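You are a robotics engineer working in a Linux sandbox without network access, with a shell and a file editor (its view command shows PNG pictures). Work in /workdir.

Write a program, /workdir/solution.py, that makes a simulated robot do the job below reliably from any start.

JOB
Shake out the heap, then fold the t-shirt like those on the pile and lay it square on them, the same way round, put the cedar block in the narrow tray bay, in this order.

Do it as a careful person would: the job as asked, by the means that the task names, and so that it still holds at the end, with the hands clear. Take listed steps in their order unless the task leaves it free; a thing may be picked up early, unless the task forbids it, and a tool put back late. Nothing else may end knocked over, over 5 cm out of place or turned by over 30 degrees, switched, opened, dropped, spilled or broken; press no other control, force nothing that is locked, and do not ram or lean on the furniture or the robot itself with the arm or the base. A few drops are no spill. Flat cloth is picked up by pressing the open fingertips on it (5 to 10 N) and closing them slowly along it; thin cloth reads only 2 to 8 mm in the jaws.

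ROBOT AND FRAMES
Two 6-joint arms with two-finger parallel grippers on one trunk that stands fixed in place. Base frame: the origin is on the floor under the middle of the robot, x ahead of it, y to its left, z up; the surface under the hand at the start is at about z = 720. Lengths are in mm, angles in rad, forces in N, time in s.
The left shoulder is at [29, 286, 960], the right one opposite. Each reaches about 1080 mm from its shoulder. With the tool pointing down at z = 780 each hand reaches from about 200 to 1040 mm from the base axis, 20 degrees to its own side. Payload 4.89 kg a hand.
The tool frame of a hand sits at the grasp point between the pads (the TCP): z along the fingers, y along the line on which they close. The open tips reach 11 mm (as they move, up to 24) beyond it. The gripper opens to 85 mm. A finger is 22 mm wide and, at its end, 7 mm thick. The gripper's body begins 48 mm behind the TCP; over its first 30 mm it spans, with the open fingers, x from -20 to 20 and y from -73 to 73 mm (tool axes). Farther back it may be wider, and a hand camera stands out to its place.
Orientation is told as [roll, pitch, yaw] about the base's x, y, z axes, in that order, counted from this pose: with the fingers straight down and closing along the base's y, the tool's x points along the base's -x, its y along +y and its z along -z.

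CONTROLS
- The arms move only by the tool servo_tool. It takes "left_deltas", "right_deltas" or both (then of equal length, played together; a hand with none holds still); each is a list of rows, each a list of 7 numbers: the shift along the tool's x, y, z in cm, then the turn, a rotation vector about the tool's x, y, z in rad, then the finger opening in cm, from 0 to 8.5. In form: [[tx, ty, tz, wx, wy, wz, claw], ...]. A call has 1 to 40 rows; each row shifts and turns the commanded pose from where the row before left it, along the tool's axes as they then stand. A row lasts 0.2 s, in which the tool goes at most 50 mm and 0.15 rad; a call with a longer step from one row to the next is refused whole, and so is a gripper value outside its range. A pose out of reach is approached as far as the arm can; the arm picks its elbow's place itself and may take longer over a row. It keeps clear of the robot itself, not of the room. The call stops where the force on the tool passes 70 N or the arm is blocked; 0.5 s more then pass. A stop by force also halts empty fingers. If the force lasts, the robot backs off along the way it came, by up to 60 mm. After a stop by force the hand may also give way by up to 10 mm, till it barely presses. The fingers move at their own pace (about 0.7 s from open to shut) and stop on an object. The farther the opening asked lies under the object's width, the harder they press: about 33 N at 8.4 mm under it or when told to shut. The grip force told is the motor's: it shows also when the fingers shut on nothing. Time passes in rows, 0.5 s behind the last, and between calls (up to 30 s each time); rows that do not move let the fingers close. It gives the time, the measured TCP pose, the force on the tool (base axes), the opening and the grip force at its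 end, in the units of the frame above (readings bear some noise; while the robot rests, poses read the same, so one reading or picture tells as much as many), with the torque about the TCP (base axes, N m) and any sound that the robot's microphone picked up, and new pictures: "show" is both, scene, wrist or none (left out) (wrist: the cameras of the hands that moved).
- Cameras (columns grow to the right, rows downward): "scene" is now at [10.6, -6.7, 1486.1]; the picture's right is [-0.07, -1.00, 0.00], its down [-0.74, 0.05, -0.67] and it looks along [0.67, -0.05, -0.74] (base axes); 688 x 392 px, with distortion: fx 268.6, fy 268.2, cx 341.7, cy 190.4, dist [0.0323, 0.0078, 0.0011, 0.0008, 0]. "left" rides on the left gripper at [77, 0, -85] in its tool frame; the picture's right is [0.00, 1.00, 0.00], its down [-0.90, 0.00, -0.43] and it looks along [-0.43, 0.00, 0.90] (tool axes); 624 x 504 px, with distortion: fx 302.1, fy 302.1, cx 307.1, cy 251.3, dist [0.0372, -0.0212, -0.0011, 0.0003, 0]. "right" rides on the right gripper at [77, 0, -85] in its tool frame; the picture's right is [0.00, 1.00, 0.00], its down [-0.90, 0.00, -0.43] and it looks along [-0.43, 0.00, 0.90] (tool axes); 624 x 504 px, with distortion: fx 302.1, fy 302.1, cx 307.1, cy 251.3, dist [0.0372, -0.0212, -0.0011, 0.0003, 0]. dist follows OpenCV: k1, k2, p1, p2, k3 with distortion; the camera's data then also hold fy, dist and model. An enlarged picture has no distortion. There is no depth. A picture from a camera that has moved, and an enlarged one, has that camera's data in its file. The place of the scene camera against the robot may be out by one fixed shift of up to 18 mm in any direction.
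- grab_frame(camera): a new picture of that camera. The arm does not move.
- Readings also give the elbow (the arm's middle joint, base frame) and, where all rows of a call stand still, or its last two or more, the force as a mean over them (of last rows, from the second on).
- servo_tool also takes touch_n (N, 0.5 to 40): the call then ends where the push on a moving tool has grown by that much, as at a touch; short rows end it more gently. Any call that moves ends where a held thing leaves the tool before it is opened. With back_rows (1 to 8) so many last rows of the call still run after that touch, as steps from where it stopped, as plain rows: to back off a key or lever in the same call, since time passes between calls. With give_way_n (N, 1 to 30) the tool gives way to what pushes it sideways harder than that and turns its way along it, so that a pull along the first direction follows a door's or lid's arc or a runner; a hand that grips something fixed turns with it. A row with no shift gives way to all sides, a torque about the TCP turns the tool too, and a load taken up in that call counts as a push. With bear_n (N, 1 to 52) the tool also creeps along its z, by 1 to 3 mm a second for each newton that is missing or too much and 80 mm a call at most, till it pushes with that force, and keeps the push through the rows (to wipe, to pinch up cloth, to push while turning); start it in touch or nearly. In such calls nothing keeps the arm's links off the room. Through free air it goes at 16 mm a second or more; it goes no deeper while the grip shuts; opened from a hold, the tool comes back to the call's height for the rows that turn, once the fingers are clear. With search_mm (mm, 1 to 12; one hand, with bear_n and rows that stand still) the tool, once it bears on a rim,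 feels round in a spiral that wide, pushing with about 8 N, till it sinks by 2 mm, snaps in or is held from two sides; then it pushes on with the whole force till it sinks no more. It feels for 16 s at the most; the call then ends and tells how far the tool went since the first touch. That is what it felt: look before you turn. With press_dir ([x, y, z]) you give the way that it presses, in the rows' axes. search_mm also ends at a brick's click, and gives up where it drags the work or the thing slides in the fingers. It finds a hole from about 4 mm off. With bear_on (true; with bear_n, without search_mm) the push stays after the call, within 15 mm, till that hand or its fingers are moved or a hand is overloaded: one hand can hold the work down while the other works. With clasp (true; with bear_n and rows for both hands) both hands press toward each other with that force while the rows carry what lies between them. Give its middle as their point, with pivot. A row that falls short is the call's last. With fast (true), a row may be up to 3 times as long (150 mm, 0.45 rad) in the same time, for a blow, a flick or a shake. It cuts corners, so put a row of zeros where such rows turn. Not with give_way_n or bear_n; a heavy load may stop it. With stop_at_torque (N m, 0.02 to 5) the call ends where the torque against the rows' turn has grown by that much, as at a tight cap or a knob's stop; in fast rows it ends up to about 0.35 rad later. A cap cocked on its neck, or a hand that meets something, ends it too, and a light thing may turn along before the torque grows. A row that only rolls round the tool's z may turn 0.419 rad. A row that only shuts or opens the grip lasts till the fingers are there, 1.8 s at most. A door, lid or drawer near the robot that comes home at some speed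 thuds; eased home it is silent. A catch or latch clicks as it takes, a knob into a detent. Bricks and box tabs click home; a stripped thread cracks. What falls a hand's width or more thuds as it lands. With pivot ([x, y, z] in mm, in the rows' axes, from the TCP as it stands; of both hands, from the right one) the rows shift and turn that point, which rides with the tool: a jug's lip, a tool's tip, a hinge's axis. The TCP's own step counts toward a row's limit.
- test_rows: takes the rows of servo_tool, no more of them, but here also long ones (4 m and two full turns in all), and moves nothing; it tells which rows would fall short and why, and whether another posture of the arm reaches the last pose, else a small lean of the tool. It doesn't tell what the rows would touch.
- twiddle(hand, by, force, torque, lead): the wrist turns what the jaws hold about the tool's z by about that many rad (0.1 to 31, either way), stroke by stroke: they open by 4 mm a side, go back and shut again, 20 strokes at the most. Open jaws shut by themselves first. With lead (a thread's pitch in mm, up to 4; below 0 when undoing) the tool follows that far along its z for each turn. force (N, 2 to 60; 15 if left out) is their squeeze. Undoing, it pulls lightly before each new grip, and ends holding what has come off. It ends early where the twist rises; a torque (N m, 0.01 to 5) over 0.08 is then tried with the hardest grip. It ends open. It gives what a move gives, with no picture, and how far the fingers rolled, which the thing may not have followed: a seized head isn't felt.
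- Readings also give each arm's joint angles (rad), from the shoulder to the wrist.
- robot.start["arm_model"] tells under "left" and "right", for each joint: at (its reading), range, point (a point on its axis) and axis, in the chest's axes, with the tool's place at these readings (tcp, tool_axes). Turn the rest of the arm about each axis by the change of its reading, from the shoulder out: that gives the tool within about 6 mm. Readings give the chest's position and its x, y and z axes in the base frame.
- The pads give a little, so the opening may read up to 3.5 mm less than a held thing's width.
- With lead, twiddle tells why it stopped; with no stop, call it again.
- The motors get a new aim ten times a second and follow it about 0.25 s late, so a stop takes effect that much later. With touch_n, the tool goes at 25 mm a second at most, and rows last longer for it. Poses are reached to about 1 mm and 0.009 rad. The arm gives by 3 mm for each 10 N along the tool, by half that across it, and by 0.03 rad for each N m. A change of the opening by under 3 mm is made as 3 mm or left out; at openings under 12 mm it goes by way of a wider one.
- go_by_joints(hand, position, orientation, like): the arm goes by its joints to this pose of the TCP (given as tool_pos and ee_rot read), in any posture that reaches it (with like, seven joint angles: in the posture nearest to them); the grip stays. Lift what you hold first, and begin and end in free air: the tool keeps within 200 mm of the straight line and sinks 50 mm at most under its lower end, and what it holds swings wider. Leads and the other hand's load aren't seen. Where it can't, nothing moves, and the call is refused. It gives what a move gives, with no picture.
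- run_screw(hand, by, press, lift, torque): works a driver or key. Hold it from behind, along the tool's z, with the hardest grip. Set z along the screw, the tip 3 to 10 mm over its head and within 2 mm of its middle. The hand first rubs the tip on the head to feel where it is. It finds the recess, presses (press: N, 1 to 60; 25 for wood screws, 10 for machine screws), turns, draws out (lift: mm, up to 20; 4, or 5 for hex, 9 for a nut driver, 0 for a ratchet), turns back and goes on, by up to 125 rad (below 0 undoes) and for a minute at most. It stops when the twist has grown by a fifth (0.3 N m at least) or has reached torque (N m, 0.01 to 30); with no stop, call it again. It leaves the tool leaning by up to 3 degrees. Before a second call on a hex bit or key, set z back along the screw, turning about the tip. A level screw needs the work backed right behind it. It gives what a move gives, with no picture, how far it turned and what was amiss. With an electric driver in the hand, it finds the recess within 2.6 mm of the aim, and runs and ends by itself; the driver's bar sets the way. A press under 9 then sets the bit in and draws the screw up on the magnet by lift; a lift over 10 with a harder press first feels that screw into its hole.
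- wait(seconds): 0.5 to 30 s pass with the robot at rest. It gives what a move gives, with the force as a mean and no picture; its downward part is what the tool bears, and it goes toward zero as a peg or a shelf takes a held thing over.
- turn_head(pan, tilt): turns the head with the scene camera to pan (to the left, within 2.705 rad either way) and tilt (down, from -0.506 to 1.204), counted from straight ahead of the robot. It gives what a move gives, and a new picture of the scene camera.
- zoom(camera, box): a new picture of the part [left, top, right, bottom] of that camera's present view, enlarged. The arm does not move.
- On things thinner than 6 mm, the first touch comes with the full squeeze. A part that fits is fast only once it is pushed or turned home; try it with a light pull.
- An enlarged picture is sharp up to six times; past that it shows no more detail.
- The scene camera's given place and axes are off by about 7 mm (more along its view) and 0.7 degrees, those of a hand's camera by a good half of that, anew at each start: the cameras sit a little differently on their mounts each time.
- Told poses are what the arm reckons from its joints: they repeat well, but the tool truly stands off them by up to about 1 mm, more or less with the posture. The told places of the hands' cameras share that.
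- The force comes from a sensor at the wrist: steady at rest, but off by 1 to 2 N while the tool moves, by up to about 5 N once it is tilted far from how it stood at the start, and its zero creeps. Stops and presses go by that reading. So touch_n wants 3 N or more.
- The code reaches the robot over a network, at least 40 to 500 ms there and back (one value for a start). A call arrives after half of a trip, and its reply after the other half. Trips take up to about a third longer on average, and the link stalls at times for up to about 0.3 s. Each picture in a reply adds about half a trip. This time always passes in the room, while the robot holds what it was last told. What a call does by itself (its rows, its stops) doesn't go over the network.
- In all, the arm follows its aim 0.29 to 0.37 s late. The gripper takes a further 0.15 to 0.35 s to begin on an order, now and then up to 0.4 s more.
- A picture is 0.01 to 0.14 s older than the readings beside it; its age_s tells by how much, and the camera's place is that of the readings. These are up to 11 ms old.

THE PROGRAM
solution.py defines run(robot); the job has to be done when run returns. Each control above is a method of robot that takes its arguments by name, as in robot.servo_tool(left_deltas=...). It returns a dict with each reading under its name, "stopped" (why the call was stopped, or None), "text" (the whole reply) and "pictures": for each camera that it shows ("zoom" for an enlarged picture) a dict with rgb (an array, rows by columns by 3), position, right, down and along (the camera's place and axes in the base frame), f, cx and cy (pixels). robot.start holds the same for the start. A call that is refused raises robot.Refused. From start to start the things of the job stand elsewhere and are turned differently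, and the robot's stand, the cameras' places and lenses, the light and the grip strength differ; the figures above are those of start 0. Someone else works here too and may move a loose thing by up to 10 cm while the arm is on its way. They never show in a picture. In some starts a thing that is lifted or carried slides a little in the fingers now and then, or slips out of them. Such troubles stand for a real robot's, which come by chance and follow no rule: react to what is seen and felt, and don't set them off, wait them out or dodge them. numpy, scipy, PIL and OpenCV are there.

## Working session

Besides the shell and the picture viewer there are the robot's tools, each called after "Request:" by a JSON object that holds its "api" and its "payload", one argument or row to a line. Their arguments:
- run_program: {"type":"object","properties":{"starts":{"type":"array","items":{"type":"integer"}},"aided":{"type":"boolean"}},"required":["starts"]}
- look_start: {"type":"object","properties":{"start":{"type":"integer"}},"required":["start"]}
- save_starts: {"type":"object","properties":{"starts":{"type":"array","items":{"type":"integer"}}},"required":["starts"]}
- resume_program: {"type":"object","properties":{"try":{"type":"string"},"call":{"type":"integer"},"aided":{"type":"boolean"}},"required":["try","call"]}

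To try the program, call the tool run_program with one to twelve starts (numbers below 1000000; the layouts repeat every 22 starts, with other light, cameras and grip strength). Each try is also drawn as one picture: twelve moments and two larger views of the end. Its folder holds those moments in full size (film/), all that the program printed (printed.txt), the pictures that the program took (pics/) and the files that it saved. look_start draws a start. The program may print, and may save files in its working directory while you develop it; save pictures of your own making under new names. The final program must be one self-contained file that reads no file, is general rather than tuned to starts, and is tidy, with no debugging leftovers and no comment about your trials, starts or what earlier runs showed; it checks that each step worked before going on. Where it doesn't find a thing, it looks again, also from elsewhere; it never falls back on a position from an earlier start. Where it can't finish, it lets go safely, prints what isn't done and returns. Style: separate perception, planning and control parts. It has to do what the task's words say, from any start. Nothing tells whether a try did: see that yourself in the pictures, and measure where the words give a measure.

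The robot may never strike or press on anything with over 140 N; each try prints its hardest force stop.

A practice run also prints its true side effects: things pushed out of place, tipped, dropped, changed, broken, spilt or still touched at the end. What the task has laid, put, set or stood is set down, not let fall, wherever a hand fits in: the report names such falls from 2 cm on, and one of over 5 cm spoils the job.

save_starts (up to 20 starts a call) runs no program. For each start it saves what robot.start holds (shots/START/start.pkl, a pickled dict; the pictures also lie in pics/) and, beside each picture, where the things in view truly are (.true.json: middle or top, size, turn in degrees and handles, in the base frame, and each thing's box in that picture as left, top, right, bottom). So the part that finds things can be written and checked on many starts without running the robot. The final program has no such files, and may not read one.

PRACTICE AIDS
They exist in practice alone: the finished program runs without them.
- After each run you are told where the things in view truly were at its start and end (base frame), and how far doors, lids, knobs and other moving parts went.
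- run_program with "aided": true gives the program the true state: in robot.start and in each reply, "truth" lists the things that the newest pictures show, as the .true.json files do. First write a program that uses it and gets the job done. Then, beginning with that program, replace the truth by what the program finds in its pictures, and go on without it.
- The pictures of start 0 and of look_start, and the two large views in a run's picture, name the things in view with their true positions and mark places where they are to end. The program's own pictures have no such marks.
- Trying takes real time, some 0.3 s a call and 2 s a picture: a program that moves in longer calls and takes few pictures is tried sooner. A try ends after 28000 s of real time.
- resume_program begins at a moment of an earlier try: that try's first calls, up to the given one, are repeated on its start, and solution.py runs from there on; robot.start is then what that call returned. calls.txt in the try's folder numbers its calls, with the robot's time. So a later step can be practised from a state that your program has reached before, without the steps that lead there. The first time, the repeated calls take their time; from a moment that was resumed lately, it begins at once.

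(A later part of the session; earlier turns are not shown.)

```bash
cd /workdir && cat src/c_plan.py
```

```text
# ---------------------------------------------------------------- planning

SHOULDER = {hand: np.array([60.0, 420.0 * SIDE[hand], 960.0]) for hand in HANDS}
MOUNT = {hand: np.array([29.0, 286.0 * SIDE[hand], 960.0]) for hand in HANDS}
UPPER_ARM, FOREARM, WRIST_LINK, TOOL_LENGTH = 425.0, 392.0, 100.0, 242.0
EASY_STRETCH, FULL_STRETCH, SAFE_GAP = 797.0, 810.0, 28.0
REST = {hand: Pose(np.array([470.0, 310.0 * SIDE[hand], 1050.0]), opening=85.0) for hand in HANDS}
PARKED = {"left": Pose(np.array([330.0, 600.0, 1050.0]), 0.5, opening=85.0), "right": REST["right"]}
TIP_REACH, PINCH_OPENING = 22.5, 36.0
FOLD_V, HEM_FOLD_V = 115.0, 105.0
SIDE_INSET, SIDE_SLACK, SIDE_LIFT, SIDE_LEAN, SIDE_OPENING, SIDE_Z = 12.0, 14.0, 0.75, 0.5, 36.0, 8.0
SIDE_HEM_U = 440.0
CROSS_INSET, CROSS_SHORT, CROSS_LIFT, CROSS_LEAN, CROSS_OPENING, CROSS_Z = 14.0, 50.0, 0.7, 0.5, 38.0, 18.0
CARRY_V, CARRY_INSET, CARRY_OPENING, CARRY_LEAN, CARRY_END, CARRY_Z, CARRY_LEAD = 78.0, 20.0, 56.0, 0.4, 27.0, 34.0, 35.0
TRAY_HOLD, TRAY_HOLD_Z, UPRIGHT_REACH = np.array([2 - TRAY_SIZE[0] / 2, 0.0]), TABLE_Z + 30, 893.0
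BLOCK_HOLD_Z, BLOCK_LIFT = TABLE_Z + 20, 27.0


def distance_from(hand, xy):
    return np.linalg.norm(np.asarray(xy)[..., :2] - SHOULDER[hand][:2], axis=-1)


def bearing(hand, xy):
    return angle_of(np.asarray(xy)[:2] - SHOULDER[hand][:2])


def wrist_points(hand, point, lean):
    """The three wrist joints from the hand inward and the normal of the arm's plane; lean may be a stack."""
    tilt = np.linalg.norm(lean, axis=-1, keepdims=True)
    fingers = np.concatenate([lean * np.sinc(tilt / np.pi), -np.cos(tilt)], -1)
    centre = point - TOOL_LENGTH * fingers
    x, y, _ = np.moveaxis(centre - SHOULDER[hand], -1, 0)
    swing = np.arctan2(y, x) + SIDE[hand] * np.arcsin(134 / np.maximum(np.hypot(x, y), 140))
    normal = np.stack([-np.sin(swing), np.cos(swing), 0 * swing], -1)
    link = np.cross(fingers, normal)
    inner = centre - WRIST_LINK * link / np.linalg.norm(link, axis=-1, keepdims=True)
    return centre, inner, inner + 127 * SIDE[hand] * normal, normal


def stretch(hand, point, lean):
    return np.linalg.norm(wrist_points(hand, point, lean)[2] - SHOULDER[hand], axis=-1)


def reaches(hand, pose, limit=FULL_STRETCH):
    return stretch(hand, pose.point, pose.lean) <= limit + 0.5


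def leaned_to_reach(hand, pose, way=None, limit=EASY_STRETCH, most=1.45):
    """The pose with just as much more lean, outward or the given way, as the arm needs to get there."""
    if stretch(hand, pose.point, pose.lean) <= limit:
        return pose
    leans = pose.lean + np.arange(0, 1.5, 0.005)[:, None] * (heading(bearing(hand, pose.xy)) if way is None else way)
    leans = leans[np.linalg.norm(leans, axis=1) <= max(most, norm(pose.lean) + 1e-6)]
    return pose.but(lean=leans[np.argmin(np.maximum(stretch(hand, pose.point, leans), limit))])


def shelf_gap(hand, point, lean, mat):
    """The room between the wrist and the wall shelf."""
    centre, inner, outer, _ = wrist_points(hand, point, lean)
    joints = np.stack([centre + (centre - point) / 8, centre, inner + 0.4 * (inner - centre), outer])
    before, below = SHELF_X - mat.local(joints[..., :2])[..., 0], SHELF_Z - joints[..., 2]
    return np.where(np.minimum(before, below) > 0, np.hypot(before, below), np.maximum(before, below)).min(axis=0) - 52


def ducked(hand, pose, mat, room=15.0):
    """The pose, leaned toward the wall by as much as keeps the wrist clear of the shelf."""
    if mat is None or shelf_gap(hand, pose.point, pose.lean, mat) >= room:
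        return pose
    leans = pose.lean + np.arange(0, 1.2, 0.01)[:, None] * heading(mat.angle)
    return pose.but(lean=leans[np.argmax(np.minimum(shelf_gap(hand, pose.point, leans, mat), room))])


def off_body(hand, pose, room=295.0):
    """The pose with as much less lean as keeps the wrist away from the arm's mount on the trunk."""
    leans = np.linspace(1, 0, 41)[:, None] * pose.lean
    gaps = np.linalg.norm(wrist_points(hand, pose.point, leans)[0] - MOUNT[hand], axis=1)
    return pose.but(lean=leans[np.argmax(np.minimum(gaps, room))])


def arm_spheres(hand, pose):
    """Centres and radii of spheres that cover the arm."""
    centre, inner, outer, normal = wrist_points(hand, pose.point, pose.lean)
    ahead, up, inward = np.array([normal[1], -normal[0], 0]), np.array([0, 0, 1.0]), -SIDE[hand] * normal
    span = min(norm(outer - SHOULDER[hand]), UPPER_ARM + FOREARM - 1)
    rise = np.arctan2(outer[2] - SHOULDER[hand][2], (outer - SHOULDER[hand]) @ ahead)
    rise += np.arccos(np.clip((UPPER_ARM ** 2 + span ** 2 - FOREARM ** 2) / (2 * UPPER_ARM * span), -1, 1))
    elbow = SHOULDER[hand] + UPPER_ARM * (np.cos(rise) * ahead + np.sin(rise) * up)
    axes, width = pose.axes, 12 + pose.opening / 2

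    def tool(*offset):
        return pose.point + axes @ offset

    links = [(SHOULDER[hand] + 138 * inward, elbow + 138 * inward, 62), (elbow, outer, 52), (outer, inner, 52),
             (inner + 0.4 * (inner - centre), centre, 50), (tool(0, 0, -TOOL_LENGTH - 30), tool(0, 0, -90), 48),
             (tool(0, -width, -45), tool(0, width, -45), 30), (tool(77, 0, -85), tool(50, 0, -120), 32)]
    return np.vstack([np.linspace(a, b, 9) for a, b, _ in links]), np.repeat([radius for *_, radius in links], 9)


def clearance(poses):
    """The gap between the two arms."""
    (a, radii_a), (b, radii_b) = (arm_spheres(hand, leaned_to_reach(hand, poses[hand])) for hand in HANDS)
    return float((np.linalg.norm(a[:, None] - b, axis=2) - radii_a[:, None] - radii_b).min())


def way_clearance(now, legs):
    least = np.inf
    for leg in legs:
        then = {**now, **leg}
        least = min(least, *(clearance({h: now[h].toward(then[h], k) for h in HANDS}) for k in np.linspace(0.1, 1, 10)))
        now = then
    return least


def lifted(pose):
    return pose.raised(TABLE_Z + 110 - pose.point[2]) if pose.point[2] < TABLE_Z + 100 else pose


def way_out(hand, pose):
    """Legs that take one empty hand up and back to its own side."""
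    return [{hand: lifted(pose)}, {hand: REST[hand].but(opening=pose.opening)}]


def free_route(now, goals, free_hands):
    """Legs that take the hands to their goals without the arms meeting; free hands rise first and may step aside."""
    up = {hand: lifted(now[hand]) for hand in free_hands if lifted(now[hand]) is not now[hand]}
    rest = {hand: REST[hand].but(opening=now[hand].opening) for hand in free_hands}
    one_by_one = [{hand: pose} for hand, pose in goals.items()]
    ends = [[goals], [{**rest, **goals}], one_by_one, one_by_one[::-1]]
    starts = [[up], [up, rest]] + [way_out(hand, now[hand]) + [{h: up[h] for h in up if h != hand}] for hand in free_hands]
    routes = [[leg for leg in start + end if leg] for start in starts for end in ends]
    enough, gaps = min(SAFE_GAP, clearance(now) - 2, clearance({**now, **goals}) - 2), []
    for route in routes:
        gaps.append(way_clearance(now, route))
        if gaps[-1] > enough:
            break
    if max(gaps) < min(enough, -12):
        raise Trouble("the arms are in each other's way")
    return routes[int(np.argmax(gaps))]


def usable_yaw(hand, xy, yaw, near=None):
    """Of the two yaws that give this line of closing, the one in the wrist's range that is nearer to the wish."""
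    straight = bearing(hand, xy)
    first = straight + wrap(yaw - straight, np.pi)
    choices = [y for y in (first, first - np.pi, first + np.pi) if abs(y - straight) < 2.55]
    return min(choices, key=lambda y: abs(y - (straight if near is None else near)))


def pinch_pose(hand, xy, closing, near_yaw=None, opening=PINCH_OPENING, least_lean=0.0):
    """Open fingertips on the table round a point, closing along the given line or as near to it as reach allows."""
    wanted, outward = usable_yaw(hand, xy, angle_of(closing) + np.pi / 2, near_yaw), bearing(hand, xy)
    for share in np.linspace(0, 1, 7):
        yaw = wanted + share * wrap(outward - wanted, np.pi)
        way = heading(outward + wrap(yaw - outward, np.pi))
        pose = leaned_to_reach(hand, Pose(at_height(xy, TABLE_Z + TIP_REACH), yaw, least_lean * way, opening), way, 792, 0.6)
        if reaches(hand, pose, EASY_STRETCH) and (norm(pose.lean) < 0.46 or share == 1):
            tilt = norm(pose.lean)
            tips = at_height(xy + way * min(8.0, 50 * tilt), TABLE_Z + 11 * np.sin(tilt))
            return pose.but(point=tips - TIP_REACH * pose.axes[:, 2])
    return None


def effort(poses):
    """A price for holding these poses: long reaches and arms close together are dear, the impossible is infinite."""
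    if any(pose is None for pose in poses.values()):
        return np.inf
    price = sum(max(distance_from(hand, pose.xy) - 700, 0) ** 2 / 100 for hand, pose in poses.items())
    gap = clearance(poses) if len(poses) == 2 else np.inf
    return price + 10 * max(60 - gap, 0) if gap > 0 else np.inf


def survey_poses(centre):
    """Two poses that look down at a place from its left and from its right."""
    middle = centre * min(1.0, 760 / norm(centre))
    ahead = angle_of(centre - (-400, 0))
    return {hand: Pose(at_height(middle + 125 * SIDE[hand] * left_of(heading(ahead)), 1160), ahead - SIDE[hand] * np.pi / 2,
                       opening=85.0) for hand in HANDS}


def look_pose(hand, xy, height, yaw=None):
    """A pose that has the place in the middle of what the hand's camera sees past its fingers."""
    yaw = bearing(hand, xy) if yaw is None else yaw
    for slant in np.arange(0.0, 0.8, 0.05):
        back = heading(bearing(hand, xy)) * height * np.tan(slant) + heading(yaw) * (0.2 * height - 77)
        pose = Pose(at_height(xy - back, TABLE_Z + height - 85), yaw, heading(bearing(hand, xy)) * slant, 85.0)
        if reaches(hand, pose, EASY_STRETCH):
            return pose
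    return None


def calibration_poses(centre):
    """Views of the mat from different sides and heights."""
    ahead = angle_of(centre - (-400, 0))
    frame = Frame(centre * min(1.0, 760 / norm(centre)), ahead)
    views = [survey_poses(centre)]
    for x, y, z, turn in ((-110, 125, 960, 0.0), (0, 185, 1100, 1.3)):
        views.append({hand: Pose(at_height(frame.world((x, y * SIDE[hand])), z), ahead + turn * SIDE[hand], opening=85.0)
                      for hand in HANDS})
    return [{hand: pose for hand, pose in view.items() if distance_from(hand, pose.xy) < 930} for view in views]


def table_of(mat):
    return Box(mat.world((np.mean(TABLE_X), np.mean(TABLE_Y))), mat.angle, np.ptp(TABLE_X), np.ptp(TABLE_Y))


def choose_work_frame(mat, tray, block):
    """Where the shirt is to lie flat, hem toward the robot: on the table, clear of things, and in both arms' reach."""
    rim, table = outline_points(SHIRT, 25), table_of(mat)
    needs = {hand: np.array([(450, 158 * s, 860), (450, -158 * s, 880), (150, 225 * s, 880), (150, 0, 920),
                             (0, 156 * s, 990), (90, 250 * s, 930)]) for hand, s in (("left", -1), ("right", 1))}

    def price(frame):
        edge = frame.world(rim)
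        total = 6 * max(table.distance(edge).max() + 45, 0) ** 2 + 6 * max(45 - tray.distance(edge).min(), 0) ** 2
        if block is not None:
            total += 4 * max(50 - block.distance(frame.world(np.vstack([rim, rim * 0.7 + (70, 0)]))).min(), 0) ** 2
        for hand, need in needs.items():
            total += (np.maximum(distance_from(hand, frame.world(need[:, :2])) - need[:, 2], 0) ** 2).sum()
        return total + (40 * wrap(frame.angle - np.pi)) ** 2 + 0.005 * norm(frame.world((230, 0)) - mat.origin) ** 2

    frames = [Frame(mat.world((x, y)) - 230 * heading(angle), angle) for x in range(-60, 201, 15)
              for y in range(-160, 201, 15) for angle in np.pi + np.arange(-1.2, 1.21, 0.1)]
    return min(frames, key=price)


def choose_changing_place(work, table, tray, span):
    """Where the hem can lie pointing at the robot with both its corners in both hands' reach."""
    def price(middle):
        corners = middle + np.outer((-0.5, 0.5), span * heading(work.angle))
        total = sum((np.maximum(distance_from(hand, corners) - 800, 0) ** 2).sum() for hand in HANDS)
        total += 30 * max(table.distance(corners).max() + 40, 0) ** 2 + 30 * max(70 - tray.distance(corners).min(), 0) ** 2
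        return total + 0.3 * norm(middle - work.world((265, 110))) ** 2

    return min((work.world((u, v)) for u in range(220, 341, 10) for v in range(-20, 181, 10)), key=price)


def chord_poses(now, middle, z, direction, span, lean=np.zeros(2), apart=0.0):
    """Both hands round a middle, the left one in that direction, their yaws turned along with the line between them."""
    turn, poses = wrap(angle_of(direction) - angle_of(now["left"].xy - now["right"].xy)), {}
    for hand in HANDS:
        xy = middle + SIDE[hand] * direction * span / 2
        yaw = np.clip(now[hand].yaw + turn, bearing(hand, xy) - 2.7, bearing(hand, xy) + 2.7)
        poses[hand] = Pose(at_height(xy, z), yaw, lean - apart * SIDE[hand] * direction)
    return poses


def plan_hand_change(now, middle, line, span):
    """Legs that turn the hanging shirt and set its held edge down along this line, the arms clear of each other."""
    across, plans = left_of(line), []
    for aside, share in ((200, 1.0), (160, 1.0), (160, 0.7), (110, 0.7), (60, 0.6)):
        turned = heading(angle_of(across) - share * np.pi / 2)
        legs = [chord_poses(now, middle + aside * part * across, z, way, span, lean * across + 0.3 * line)
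                for part, z, way, lean in ((1, 1200, turned, 0.0), (0.75, 960, line, 0.2), (0, TABLE_Z + 34, line, 0.5))]
        plans.append((min(way_clearance(now, legs), SAFE_GAP), legs))
    return max(plans, key=lambda plan: plan[0])[1]


def fold_arc(hand, start, end, lift, lean, count):
    """Poses that carry the fingertips from a pinch over to an end point along half an ellipse, leaning as they go."""
    poses, tips = [], start.point + TIP_REACH * start.axes[:, 2]
    for turn in np.linspace(0, np.pi, count + 1)[1:]:
        point = tips + (end - tips) * (1 - np.cos(turn)) / 2 + (0, 0, lift * np.sin(turn))
        pose = leaned_to_reach(hand, Pose(point + (0, 0, TIP_REACH), start.yaw, start.lean + lean * turn / np.pi))
        poses.append(pose.but(point=point - TIP_REACH * pose.axes[:, 2]))
    return poses


def plan_side_fold(frame, side, sleeve, hem):
    """The pinches and the legs that turn one side of the shirt over, the hand at the hem leaning out of the way."""
    out, plans = side * left_of(heading(frame.angle)), []
    for near in HANDS:
        for away, over in ((0.0, 1), (0.15, 1), (0.3, 1), (0.3, 0.4), (0.45, 0.4), (0.45, 0)):
            spots = {near: hem, OTHER[near]: sleeve}
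            poses = {hand: pinch_pose(hand, xy, out, None, SIDE_OPENING, away * (hand == near)) for hand, xy in spots.items()}
            if np.isinf(effort(poses)):
                continue
            arcs = {}
            for hand, xy in spots.items():
                radius = (xy - frame.origin) @ out - (HEM_FOLD_V if hand == near else FOLD_V)
                end = at_height(xy - (2 * radius - SIDE_SLACK) * out, TABLE_Z + SIDE_Z)
                arcs[hand] = fold_arc(hand, poses[hand], end, SIDE_LIFT * radius, SIDE_LEAN * out * (1 if hand == near else over), 12)
            legs = [{hand: arcs[hand][k] for hand in HANDS} for k in range(12)]
            drawn_back = {hand: pose.but(point=pose.point - 35 * pose.axes[:, 2]) for hand, pose in legs[-1].items()}
            gap = min(map(clearance, legs[2::3] + [drawn_back]))
            if gap > -10 and all(reaches(hand, arcs[hand][-1]) for hand in HANDS):
                plans.append((effort(poses) + 400 * away + 100 * (1 - over) + 40 * max(SAFE_GAP - gap, 0), poses, legs))
    if not plans:
        raise Trouble("a side of the shirt is out of reach")
    return min(plans, key=lambda plan: plan[0])[1:]


def plan_lay(held, pile, length):
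    """Legs that lift a packet by its fold, trail it over the pile's collar end and lay it down, and their price."""
    way, span = -heading(pile.angle), norm(held["left"].xy - held["right"].xy) + 3
    start, chord = (held["left"].xy + held["right"].xy) / 2, unit(held["left"].xy - held["right"].xy)
    top, plans = PILE_Z + length + 40, []
    for apart in (0.0, 0.15, 0.3):
        def over_pile(along, z, lean=0.0):
            return chord_poses(held, pile.origin + along * way, z, left_of(way), span, -lean * way, apart)

        end = length / 2 - CARRY_END
        ends = (over_pile(end, PILE_Z + CARRY_Z, lean) for lean in np.linspace(CARRY_LEAN, 0, 5))
        down = next((poses for poses in ends if all(reaches(hand, poses[hand], EASY_STRETCH) for hand in HANDS)),
                    over_pile(end, PILE_Z + CARRY_Z))
        legs = [chord_poses(held, start - along * left_of(chord), z, chord, span, apart=apart * share)
                for along, z, share in ((45, TABLE_Z + 150, 0.5), (70, top, 1))]
        legs += [over_pile(-length / 2 - CARRY_LEAD, top), over_pile(-length / 2 - 6, PILE_Z + length), down]
        gap = way_clearance(held, legs)
        if gap > -5 and all(reaches(hand, leaned_to_reach(hand, leg[hand], most=1.0)) for leg in legs for hand in HANDS):
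            plans.append((1000 * apart + 40 * max(12 - gap, 0), legs))
    return min(plans, key=lambda plan: plan[0]) if plans else (np.inf, None)


def packet_pinches(packet):
    """Both hands on the packet's fold."""
    return {hand: pinch_pose(hand, packet.world((CARRY_INSET - packet.length / 2, CARRY_V * SIDE[hand])), heading(packet.angle),
                             packet.angle - SIDE[hand] * np.pi / 2, CARRY_OPENING) for hand in HANDS}


def tray_hold(tray, twist):
    """The right hand on the outer wall of the tray's narrow bay."""
    return Pose(at_height(tray.world(TRAY_HOLD), TRAY_HOLD_Z), tray.angle + twist)


class TrayTrip:
    """Plans how the tray slides and turns to a place where both hands can lay the packet on its pile."""
    STEP, TURN, START = 15.0, 0.14, (30, 16, 4)

    def __init__(self, mat, tray, pile, packet, block):
        self.mat, self.table, self.tray, self.pile, self.packet = mat, table_of(mat), tray, pile, packet
        self.things = np.vstack([outline_points(box.corners(), 20) for box in (packet, block) if box] + [packet.origin])
        self.angles = tray.angle + self.TURN * (np.arange(61) - self.START[0])
        self.spots = tray.origin + self.STEP * (np.moveaxis(np.indices((33, 50)), 0, -1) - self.START[1:]) @ mat.axes
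        self.wall_side = min(mat.local(tray.world(TRAY_HOLD))[1] - 10, TABLE_Y[0] + 215)

    def room(self, spots, angle):
        """For the tray at these spots: its gap to the things on the table, and how far inside the edge its middle is."""
        shape = replace(self.tray, origin=np.zeros(2), angle=angle)
        return shape.distance(self.things - spots[..., None, :]).min(axis=-1), -self.table.distance(spots)

    def is_free(self, spots, angle, twist):
        """Whether the tray has room at these spots and the hand can hold it there."""
        at, (gap, footing) = Frame(np.zeros(2), angle), self.room(spots, angle)
        offset = spots + at.world(TRAY_HOLD) - SHOULDER["right"][:2]
        far, roll = np.linalg.norm(offset, axis=-1), angle + twist - np.arctan2(offset[..., 1], offset[..., 0])
        to_wall = self.mat.local(spots[..., None, :] + at.world(Box(np.zeros(2), 0, *TRAY_SIZE).corners()))[..., 1].min(axis=-1)
        return ((gap > 12) & (footing > 80) & (far > 330) & (far < UPRIGHT_REACH + 5) & (np.abs(roll) < 2.7)
                & (to_wall > TABLE_Y[0] + 15) & (self.mat.local(spots + at.world(TRAY_HOLD))[..., 1] > self.wall_side))

    def prices(self, angle):
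        """How badly the tray stands for the lay at each spot."""
        at, (gap, footing) = Frame(np.zeros(2), angle), self.room(self.spots, angle)
        turn, middle = wrap(angle - self.packet.angle - np.pi), self.tray.local(self.pile.origin)
        price = np.maximum(170 - footing, 0) ** 2 / 8 + 300 * turn ** 2
        for hand in HANDS:
            for along, easy in ((-110, 780), (160, 860)):
                far = distance_from(hand, self.spots + at.world(middle + (along, -CARRY_V * SIDE[hand])))
                price += np.maximum(far - easy, 0) ** 2 / 12
        return np.where((gap > 28) & (footing > 95) & (-0.9 < turn < 1.2), price, np.inf)

    def steps_from_start(self, twist):
        """For each turn and spot, the number of steps that take the tray there."""
        free = np.array([self.is_free(self.spots, angle, twist) for angle in self.angles])
        steps = np.full(free.shape, np.inf)
        steps[self.START] = 0
        for _ in range(80):
            steps = np.minimum(steps, np.where(free, minimum_filter(steps, 3, mode="nearest") + 1, np.inf))
        return steps

    def station(self, cell):
        return replace(self.tray, origin=self.spots[cell[1:]], angle=self.angles[cell[0]])

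    def route(self, steps, cell, twist):
        """The few stations, joined by straight moves, that lead from the start to this cell."""
        cells = [cell]
        while steps[cells[-1]] > 0:
            near = [tuple(np.clip(np.add(cells[-1], k) - 1, 0, np.subtract(steps.shape, 1))) for k in np.ndindex(3, 3, 3)]
            cells.append(min(near, key=lambda c: steps[c] + norm(np.subtract(c, self.START)) / 200))
        way, stations = [self.station(c) for c in cells], [self.tray]
        way.pop()
        while way:
            straight = (k for k, goal in enumerate(way)
                        if all(self.is_free(at.origin, at.angle, twist) for at in between(stations[-1], goal)))
            k = next(straight, len(way) - 1)
            stations, way = stations + [way[k]], way[:k]
        return stations

    def plan(self):
        """The tray's stations, and the twist of the hand against the tray."""
        held, prices, choices = packet_pinches(self.packet), np.array([self.prices(angle) for angle in self.angles]), []
        if np.isinf(effort(held)):
            raise Trouble("the folded shirt is out of reach")
        middle = np.pi / 2 + np.pi * np.round((bearing("right", self.tray.origin) - self.tray.angle - np.pi / 2) / np.pi)
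        for twist in middle + np.array([-np.pi, 0, np.pi]):
            steps = self.steps_from_start(twist)
            totals = prices + 4 * steps
            for k in np.argsort(totals, axis=None)[:90:6]:
                cell = np.unravel_index(k, totals.shape)
                if np.isfinite(totals[cell]):
                    pile = self.pile.carried(self.tray, self.station(cell))
                    choices.append((totals[cell] + plan_lay(held, pile, self.packet.length)[0], steps, cell, twist))
        price, *best = min(choices, key=lambda choice: choice[0], default=(np.inf,))
        if np.isinf(price):
            raise Trouble("the tray cannot be brought into both hands' reach")
        return self.route(*best), best[2]


def block_hold(hand, block, near_yaw):
    """A hand round the block's ends."""
    return Pose(at_height(block.origin, BLOCK_HOLD_Z), usable_yaw(hand, block.origin, block.angle + np.pi / 2, near_yaw), opening=85.0)


def bay_of(tray):
    return Box(tray.world((-BAY_OFFSET, 0)), tray.angle + np.pi / 2, TRAY_SIZE[1] - 15, BAY_WIDTH)


def place_in_bay(tray):
    """The spot nearest to the bay's middle where the right hand can set the block down."""
    spots = [bay_of(tray).world((along, 0)) for along in (0, 20, -20, 40, -40, 55, -55)]
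    return min(spots, key=lambda xy: max(distance_from("right", xy), UPRIGHT_REACH - 10))
```

```bash
cd /workdir && cat src/d_ctrl.py && cat dev/debug.py
```

```text
# ---------------------------------------------------------------- control

class Arms:
    """Moves the hands through poses and feels what they hold."""
    ROW_SHIFT, ROW_TURN, FELL_SHORT = 45.0, 0.145, "a hand fell short of its pose"

    def __init__(self, robot):
        self.robot, self.reading = robot, robot.start
        self.holding, self.mat = set(), None
        self.pose = {hand: Pose(np.zeros(3), opening=min(robot.start[hand + "_opening"], 85.0)) for hand in HANDS}
        self.follow(robot.start)

    def follow(self, reading, stopped=True):
        """Takes over the measured poses; a hand that bears on something is sprung back, and keeps its aim instead."""
        self.reading = reading
        for hand, pose in self.pose.items():
            axes = Rotation.from_euler("xyz", reading[hand + "_ee_rot"]).as_matrix() @ FINGERS_DOWN
            point = np.array(reading[hand + "_tool_pos"], float)
            if stopped or self.force(hand)[2] < 3 or point[2] - pose.point[2] < 0.8:
                self.pose[hand] = Pose.from_axes(point, axes, pose.opening, bearing(hand, point))

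    def force(self, hand):
        return np.array(self.reading[hand + "_ft_force"], float)

    def gap(self, hand):
        return self.reading[hand + "_opening"]

    def is_empty(self, hand):
        return self.gap(hand) < 0.5

    def rows(self, hand, poses):
        rows, last = [], self.pose[hand]
        for pose in poses:
            turn = Rotation.from_matrix(last.axes.T @ pose.axes).as_rotvec()
            rows.append([float(x) for x in (*(last.axes.T @ (pose.point - last.point) / 10), *turn, pose.opening / 10)])
            last = pose
        return rows

    def steps(self, legs, shift):
        """The legs cut into steps that each fit into a row."""
        hands = [hand for hand in HANDS if any(hand in leg for leg in legs)]
        aim = {hand: self.pose[hand] for hand in hands}
        steps = {hand: [aim[hand]] for hand in hands}
        for leg in legs:
            goal = {**aim, **leg}
            count = max(1, *(int(np.ceil(norm(goal[h].point - aim[h].point) / shift)) for h in hands))
            for hand, poses in self.cut(aim, goal, {h: steps[h][-1] for h in hands}, count).items():
                steps[hand] += poses
            aim = goal
        return {hand: poses[1:] for hand, poses in steps.items()}

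    def cut(self, aim, goal, last, count):
        """Equal steps from aim to goal, leaned where reach or the shelf asks for it, and halved where that turns too fast."""
        def turn(a, b):
            return Rotation.from_matrix(a.axes.T @ b.axes).magnitude()

        count = max(count, *(int(np.ceil((abs(goal[h].yaw - aim[h].yaw) + 0.8 * norm(goal[h].lean - aim[h].lean)) / 0.135))
                             for h in aim))
        steps = {hand: [] for hand in aim}
        for share in np.arange(1, count + 1) / count:
            now = {hand: self.within_reach(hand, aim[hand].toward(goal[hand], share)) for hand in aim}
            parts = max(1, *(int(np.ceil(turn(last[h], now[h]) / (0.93 * self.ROW_TURN))) for h in aim))
            for hand in aim:
                steps[hand] += [last[hand].toward(now[hand], k / parts) for k in range(1, parts + 1)]
            last = now
        return steps

    def within_reach(self, hand, pose):
        return leaned_to_reach(hand, ducked(hand, off_body(hand, pose), self.mat), limit=FULL_STRETCH - 3)

    def move(self, *legs, shift=ROW_SHIFT, **options):
        """Goes through the legs, each a pose for one or both hands. Returns why it stopped early, if it did."""
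        steps = self.steps(legs, shift)
        for first in range(0, len(next(iter(steps.values()))), 40):
            part = {hand: poses[first:first + 40] for hand, poses in steps.items()}
            reading = self.robot.servo_tool(**{h + "_deltas": self.rows(h, poses) for h, poses in part.items()}, **options)
            self.pose.update({hand: poses[-1] for hand, poses in part.items()})
            short = any(norm(reading[hand + "_tool_pos"] - self.pose[hand].point) > 18 for hand in part)
            stopped = reading["stopped"] or (short and self.FELL_SHORT)
            self.follow(reading, stopped)
            if stopped:
                return stopped
        return None

    def go(self, *legs, **options):
        """A move that has to go through, with all that is held still in the fingers."""
        self.check(self.move(*legs, **options))

    def check(self, stopped):
        if any(self.is_empty(hand) for hand in self.holding):
            raise Trouble("what was held slipped out of the fingers")
        if stopped:
            raise Trouble(stopped)

    def travel(self, goals):
        """Takes empty hands to their goals, over the things on the table and round each other."""
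        free = [hand for hand in HANDS if hand not in self.holding]
        stopped = self.move(*free_route(self.pose, goals, free))
        for hand in sorted(free, key=lambda h: -self.pose[h].point[0]):
            if stopped == self.FELL_SHORT:
                self.move(*way_out(hand, self.pose[hand]))
                stopped = self.move(*free_route(self.pose, goals, free))
        self.check(stopped)

    def grip(self, hands, opening):
        self.move({hand: self.pose[hand].but(opening=opening) for hand in hands})

    def press(self, poses, force):
        """Sets fingertips down at these poses and corrects their height till each bears about that force."""
        self.travel({hand: pose.raised(70) for hand, pose in poses.items()})
        unloaded = {hand: self.force(hand)[2] for hand in poses}
        self.go({hand: pose.raised(16) for hand, pose in poses.items()},
                *({hand: pose.raised(height) for hand, pose in poses.items()} for height in (8, 3, 0)))
        for _ in range(5):
            loads = {hand: self.force(hand)[2] - unloaded[hand] for hand in poses}
            if all(0.55 * force < load < 1.9 * force for load in loads.values()):
                break
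            self.go({hand: self.pose[hand].raised(0.4 * (load - force) - (1.0 if load < 1 else 0)) for hand, load in loads.items()})

    def pinch(self, poses, least=0.9, deeper=None):
        """Pinches cloth, trying deeper in where a hand gets less than that thickness. Returns whether all hands hold."""
        for enough in [least] if deeper is None else [least, least, 0.65 * least]:
            self.press(poses, 7.0)
            self.grip(poses, 0.0)
            self.holding |= {hand for hand in poses if self.gap(hand) >= enough}
            missed = {hand: pose for hand, pose in poses.items() if hand not in self.holding}
            if not missed:
                return True
            self.move({hand: self.pose[hand].but(opening=pose.opening) for hand, pose in missed.items()})
            poses = {hand: pose.but(point=pose.point + at_height(deeper, 0)) for hand, pose in missed.items() if deeper is not None}
        return False

    def let_go(self, hands, opening=26.0):
        """Opens the fingers and draws them back along themselves, then up."""
        self.holding -= set(hands)
        self.grip(hands, opening)
        back = {hand: self.pose[hand].but(point=self.pose[hand].point - 35 * self.pose[hand].axes[:, 2]) for hand in hands}
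        self.move(back, {hand: pose.raised(45 if pose.point[2] < 1000 else 0) for hand, pose in back.items()})

    def withdraw(self):
        """Lowers and lets go of what is still held, and takes both hands out of the way."""
        if self.holding:
            self.move({hand: self.pose[hand].but(point=at_height(self.pose[hand].xy, TABLE_Z + 30)) for hand in self.holding},
                      touch_n=6.0)
            self.let_go(list(self.holding), 85.0)
        try:
            self.travel(REST)
        except Trouble as trouble:
            print(f"the hands stay short of their rest: {trouble}")

    def shake(self, way, strokes=2):
        """Shakes what hangs from the hands to and fro."""
        here = {hand: self.pose[hand] for hand in self.holding}
        away = {hand: pose.but(point=pose.point + way) for hand, pose in here.items()}
        self.go(*[away, away, here, here] * strokes, shift=140.0, fast=True)

    def pull_taut(self, most):
        """Draws the hands apart till the cloth between them is taut. Returns their distance."""
        left, right = self.pose["left"].point, self.pose["right"].point
        way, extra = unit(left - right), max(most - norm(left - right), 10) / 2
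        stopped = self.move({h: self.pose[h].but(point=self.pose[h].point + SIDE[h] * way * extra) for h in HANDS},
                            shift=12.0, touch_n=3.5)
        ease = 4.0 if stopped else 0.0
        self.go({hand: self.pose[hand].but(point=self.pose[hand].point - SIDE[hand] * way * ease) for hand in HANDS})
        return norm(self.pose["left"].point - self.pose["right"].point)


class Eyes:
    """Takes pictures, moving the hands' cameras to where they see a place."""

    def __init__(self, robot, arms):
        self.robot, self.arms = robot, arms
        self.errors = {hand: np.zeros(6) for hand in HANDS}
        self.gains = {camera: np.ones(3) for camera in (*HANDS, "scene")}

    def scene(self):
        return self.robot.grab_frame(camera="scene")["pictures"]["scene"]

    def turn_head(self, pan, tilt=0.8):
        return self.robot.turn_head(pan=float(pan), tilt=tilt)["pictures"]["scene"]

    def close_up(self, picture, point, radius):
        """An enlarged picture of the scene camera round a point."""
        column, row = project(picture, point)
        half = picture["f"] * radius / norm(point - picture["position"])
        height, width = picture["rgb"].shape[:2]
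        box = np.clip([column - 1.7 * half, row - half, column + 1.7 * half, row + half], 0, [width, height] * 2)
        return balanced(self.robot.zoom(camera="scene", box=[int(x) for x in box])["pictures"]["zoom"], self.gains["scene"])

    def corrected(self, picture):
        return balanced(remounted(picture, self.errors[picture["hand"]]), self.gains[picture["hand"]])

    def from_hand(self, hand):
        return self.corrected(dict(self.robot.grab_frame(camera=hand)["pictures"][hand], hand=hand))

    def from_poses(self, poses):
        if not poses or any(pose is None for pose in poses.values()):
            raise Trouble("no camera can be brought over the place")
        self.arms.travel(poses)
        return [self.from_hand(hand) for hand in poses]

    def over(self, centre):
        """Pictures of a place from both its sides; one hand takes both where the other cannot get there."""
        poses = survey_poses(centre)
        short = [hand for hand in HANDS if distance_from(hand, poses[hand].xy) > 930]
        if not short:
            return self.from_poses(poses)
        hand = OTHER[short[0]]
        return [picture for pose in poses.values() for picture in self.from_poses({hand: pose})]



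# ======== debug layer (not part of the final program)
import pickle as _pk, time as _tm, traceback as _tb
_S={'n':0,'t0':_tm.time(),'truth':None}
def note(*a):
    with open('log.txt','a') as f: f.write(' '.join(str(x) for x in a)+'\n')
_print=print
def print(*a): note(*a); _print(*a)
class _Spy:
    def __init__(s,r): s._r=r; s.start=r.start; s.Refused=r.Refused; _S['calls']=0; _S['time']=r.start['time']; s.keep(r.start)
    def keep(s,o):
        for t in o.get('truth') or []: _S.setdefault('T',{})[t['name']]=t
    def __getattr__(s,k):
        f=getattr(s._r,k)
        def g(**kw):
            o=f(**kw); _S['calls']+=1; _S['time']=o.get('time',_S['time']); s.keep(o)
            if k=='servo_tool':
                with open('moves.txt','a') as m: m.write('%d t%.1f n%d %s %s\n'%(_S['calls'],o['time'],len(kw.get('left_deltas') or kw.get('right_deltas')),' '.join('%s%s F%s o%.1f g%.0f'%(h[0].upper(),np.round(o[h+'_tool_pos']).astype(int).tolist(),o[h+'_ft_force'],o[h+'_opening'],o[h+'_finger_force']) for h in HANDS if h+'_deltas' in kw),(o['stopped'] or '')[:90]+' '.join(l for l in o['text'].split('\n') if 'reach' in l or 'short' in l or 'sound' in l or 'heard' in l)[:200]))
            return o
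        return g
def _wrap(cls,name,after=None,quiet=False):
    if not hasattr(cls,name): return
    f=getattr(cls,name)
    def g(self,*a,**k):
        if not quiet: note('> %s c%d t%.0f r%.0f'%(name,_S['calls'],_S['time'],_tm.time()-_S['t0']))
        r=f(self,*a,**k)
        if after: after(self,r,*a,**k)
        return r
    setattr(cls,name,g)
_fc=find_cloth
def find_cloth(view,table,tray,*a,**k):
    c=_fc(view,table,tray,*a,**k); _S['n']+=1
    t=_S.get('T',{}).get('pink t-shirt')
    rec=dict(pics=[{k:(v if k!='rgb' else cv2.imencode('.jpg',v[:,:,::-1],[1,97])[1]) for k,v in p.items()} for p in view.pictures],centre=view.corner+len(view.grid)*view.cell/2,reach=len(view.grid)*view.cell/2,table=table.__dict__,tray=tray.__dict__,truth=t,call=_S['calls'],released=_S.get('rel'))
    _pk.dump(rec,open('look%02d.pkl'%_S['n'],'wb'))
    note('  look%d c%d area %s'%(_S['n'],_S['calls'],c and round(c.area/1000)),'cut' if c and c.cut_off else '',t and 'open %.2f top %.0f'%(t['lies_open'],t['top_z']-720))
    return c
def _place(s,r,*a):
    T=_S.get('T',{})
    note('  cal',{h:(e*[1,1,1,500,500,500]).round(1).tolist() for h,e in s.eyes.errors.items()},'mat',s.mat.origin.round(),round(s.mat.length),round(s.mat.width),'work',s.work.origin.round(),round(s.work.angle,2))
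    note('  pile',s.pile.origin.round(),round(np.degrees(s.pile.angle)),round(s.pile.length),round(s.pile.width),'bay',s.tray.world((-143,0)).round(),T.get('narrow tray bay',{}).get('top'),T.get('folded pink t-shirt',{}).get('centre'),'block',s.block and s.block.origin.round(),T.get('cedar block',{}).get('centre'))
    _pk.dump(dict(err=s.eyes.errors,**{k:(v.__dict__ if isinstance(v,Frame) else v) for k,v in s.__dict__.items() if k not in('arms','eyes')}),open('place.pkl','wb'))
_wrap(Workplace,'__init__',_place)
for _n in('take_heap','take_tip','take_tail','take_pair','put_down','trail','lay_away','lay_by_hem','lay_toward_robot','change_hands'): _wrap(Spreader,_n)
_wrap(Spreader,'hang',lambda s,r,*a,**k:note('  span',round(r)),True)
_wrap(Spreader,'release',lambda s,r:_S.update(rel=s.released),True)
_wrap(ShirtFit,'flat',lambda s,r:note('  flat %.3f'%r.misfit,r.frame.origin.round(),round(np.degrees(r.frame.angle)),'print',s.cloth.shows_print()),True)
_wrap(ShirtFit,'creased',lambda s,r,h:r and note('  creased %.3f'%r.misfit,r.crease.origin.round(),round(np.degrees(r.crease.angle))),True)
_wrap(Arms,'pinch',lambda s,r,p,*a,**k:note('  pinch',{h[0]:(s.gap(h),p[h].xy.round().tolist(),round(norm(p[h].lean),2)) for h in p}),True)
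for _n in('slide','fold_side','fold_across','tuck_in'): _wrap(Folder,_n)
for _n in('stack','take_off','lay','slide_tray','return_tray'): _wrap(Stacker,_n)
for _n in('take','pass_on','carry_to_bay','set_down'): _wrap(BlockMover,_n)
def _bx(b): return b and '%s a%.0f %.0fx%.0f'%(b.origin.round(),np.degrees(b.angle),b.length,b.width)
def _tr(name):
    t=_S.get('T',{}).get(name); return t and {k:v for k,v in t.items() if k not in('name','box')}
_wrap(BlockMover,'find',lambda s,r:note('  block',_bx(r),_tr('cedar block')),True)
_wrap(TrayTrip,'plan',lambda s,r:note('  trip',[_bx(b) for b in r[0]],round(r[1],2)),True)
_ck=Folder.checked
def _checked(cloth,angle,length,name):
    b=measure_folded(cloth,angle); note('  ',name,_bx(b),'fill%.2f'%(cloth.area/b.length/b.width),'out%.0f'%b.distance(cloth.outline).max()); return _ck(cloth,angle,length,name)
Folder.checked=staticmethod(_checked)
_ms=measure_stack
def measure_stack(*a):
    _S['m']=_S.get('m',0)+1; _keep(a[0],'stack%02d.pkl'%_S['m'],pile=a[1].__dict__,tray=a[1].__dict__,table=a[1].__dict__)
    r=_ms(*a); note('STACK over %.0f out %.0f print %.0f top %s'%(r[0],r[1],r[2],(_tr('pink t-shirt') or {}).get('top_z'))); return r
_mf=measure_flat
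def measure_flat(*a):
    r=_mf(*a); note('  flaw %.0f'%r[1]); return r
def _keep(view,name,**k):
    _pk.dump(dict(pics=[{k:(v if k!='rgb' else cv2.imencode('.jpg',v[:,:,::-1],[1,97])[1]) for k,v in p.items()} for p in view.pictures],centre=view.corner+len(view.grid)*view.cell/2,reach=len(view.grid)*view.cell/2,truth=dict(_S.get('T',{})),call=_S['calls'],**k),open(name,'wb'))
def _trayseen(s,r):
    _S['k']=_S.get('k',0)+1; _keep(r,'top%02d.pkl'%_S['k'],pile=s.pile.__dict__,tray=s.tray.__dict__,table=s.table.__dict__)
    note('  top%d tray'%_S['k'],_bx(s.tray),'pile',_bx(s.pile),'shirt',_tr('pink t-shirt'))
_wrap(Workplace,'look_at_tray',_trayseen,True)
_wrap(Workplace,'look_at_pile',lambda s,r:note('  tray',_bx(s.tray),'pile',_bx(s.pile),(_tr('folded pink t-shirt') or {}).get('centre')),True)
_hp=hangs_print_toward
def hangs_print_toward(*a):
    r=_hp(*a); note('  print toward',r); return r
_run=run
def run(robot):
    try:
        if '_variant' in globals(): _variant(robot)
        globals().get('_experiment',_run)(_Spy(robot))
    except Exception: note(_tb.format_exc())
    note('end c%d t%.0f r%.0f'%(_S['calls'],_S['time'],_tm.time()-_S['t0']))
```

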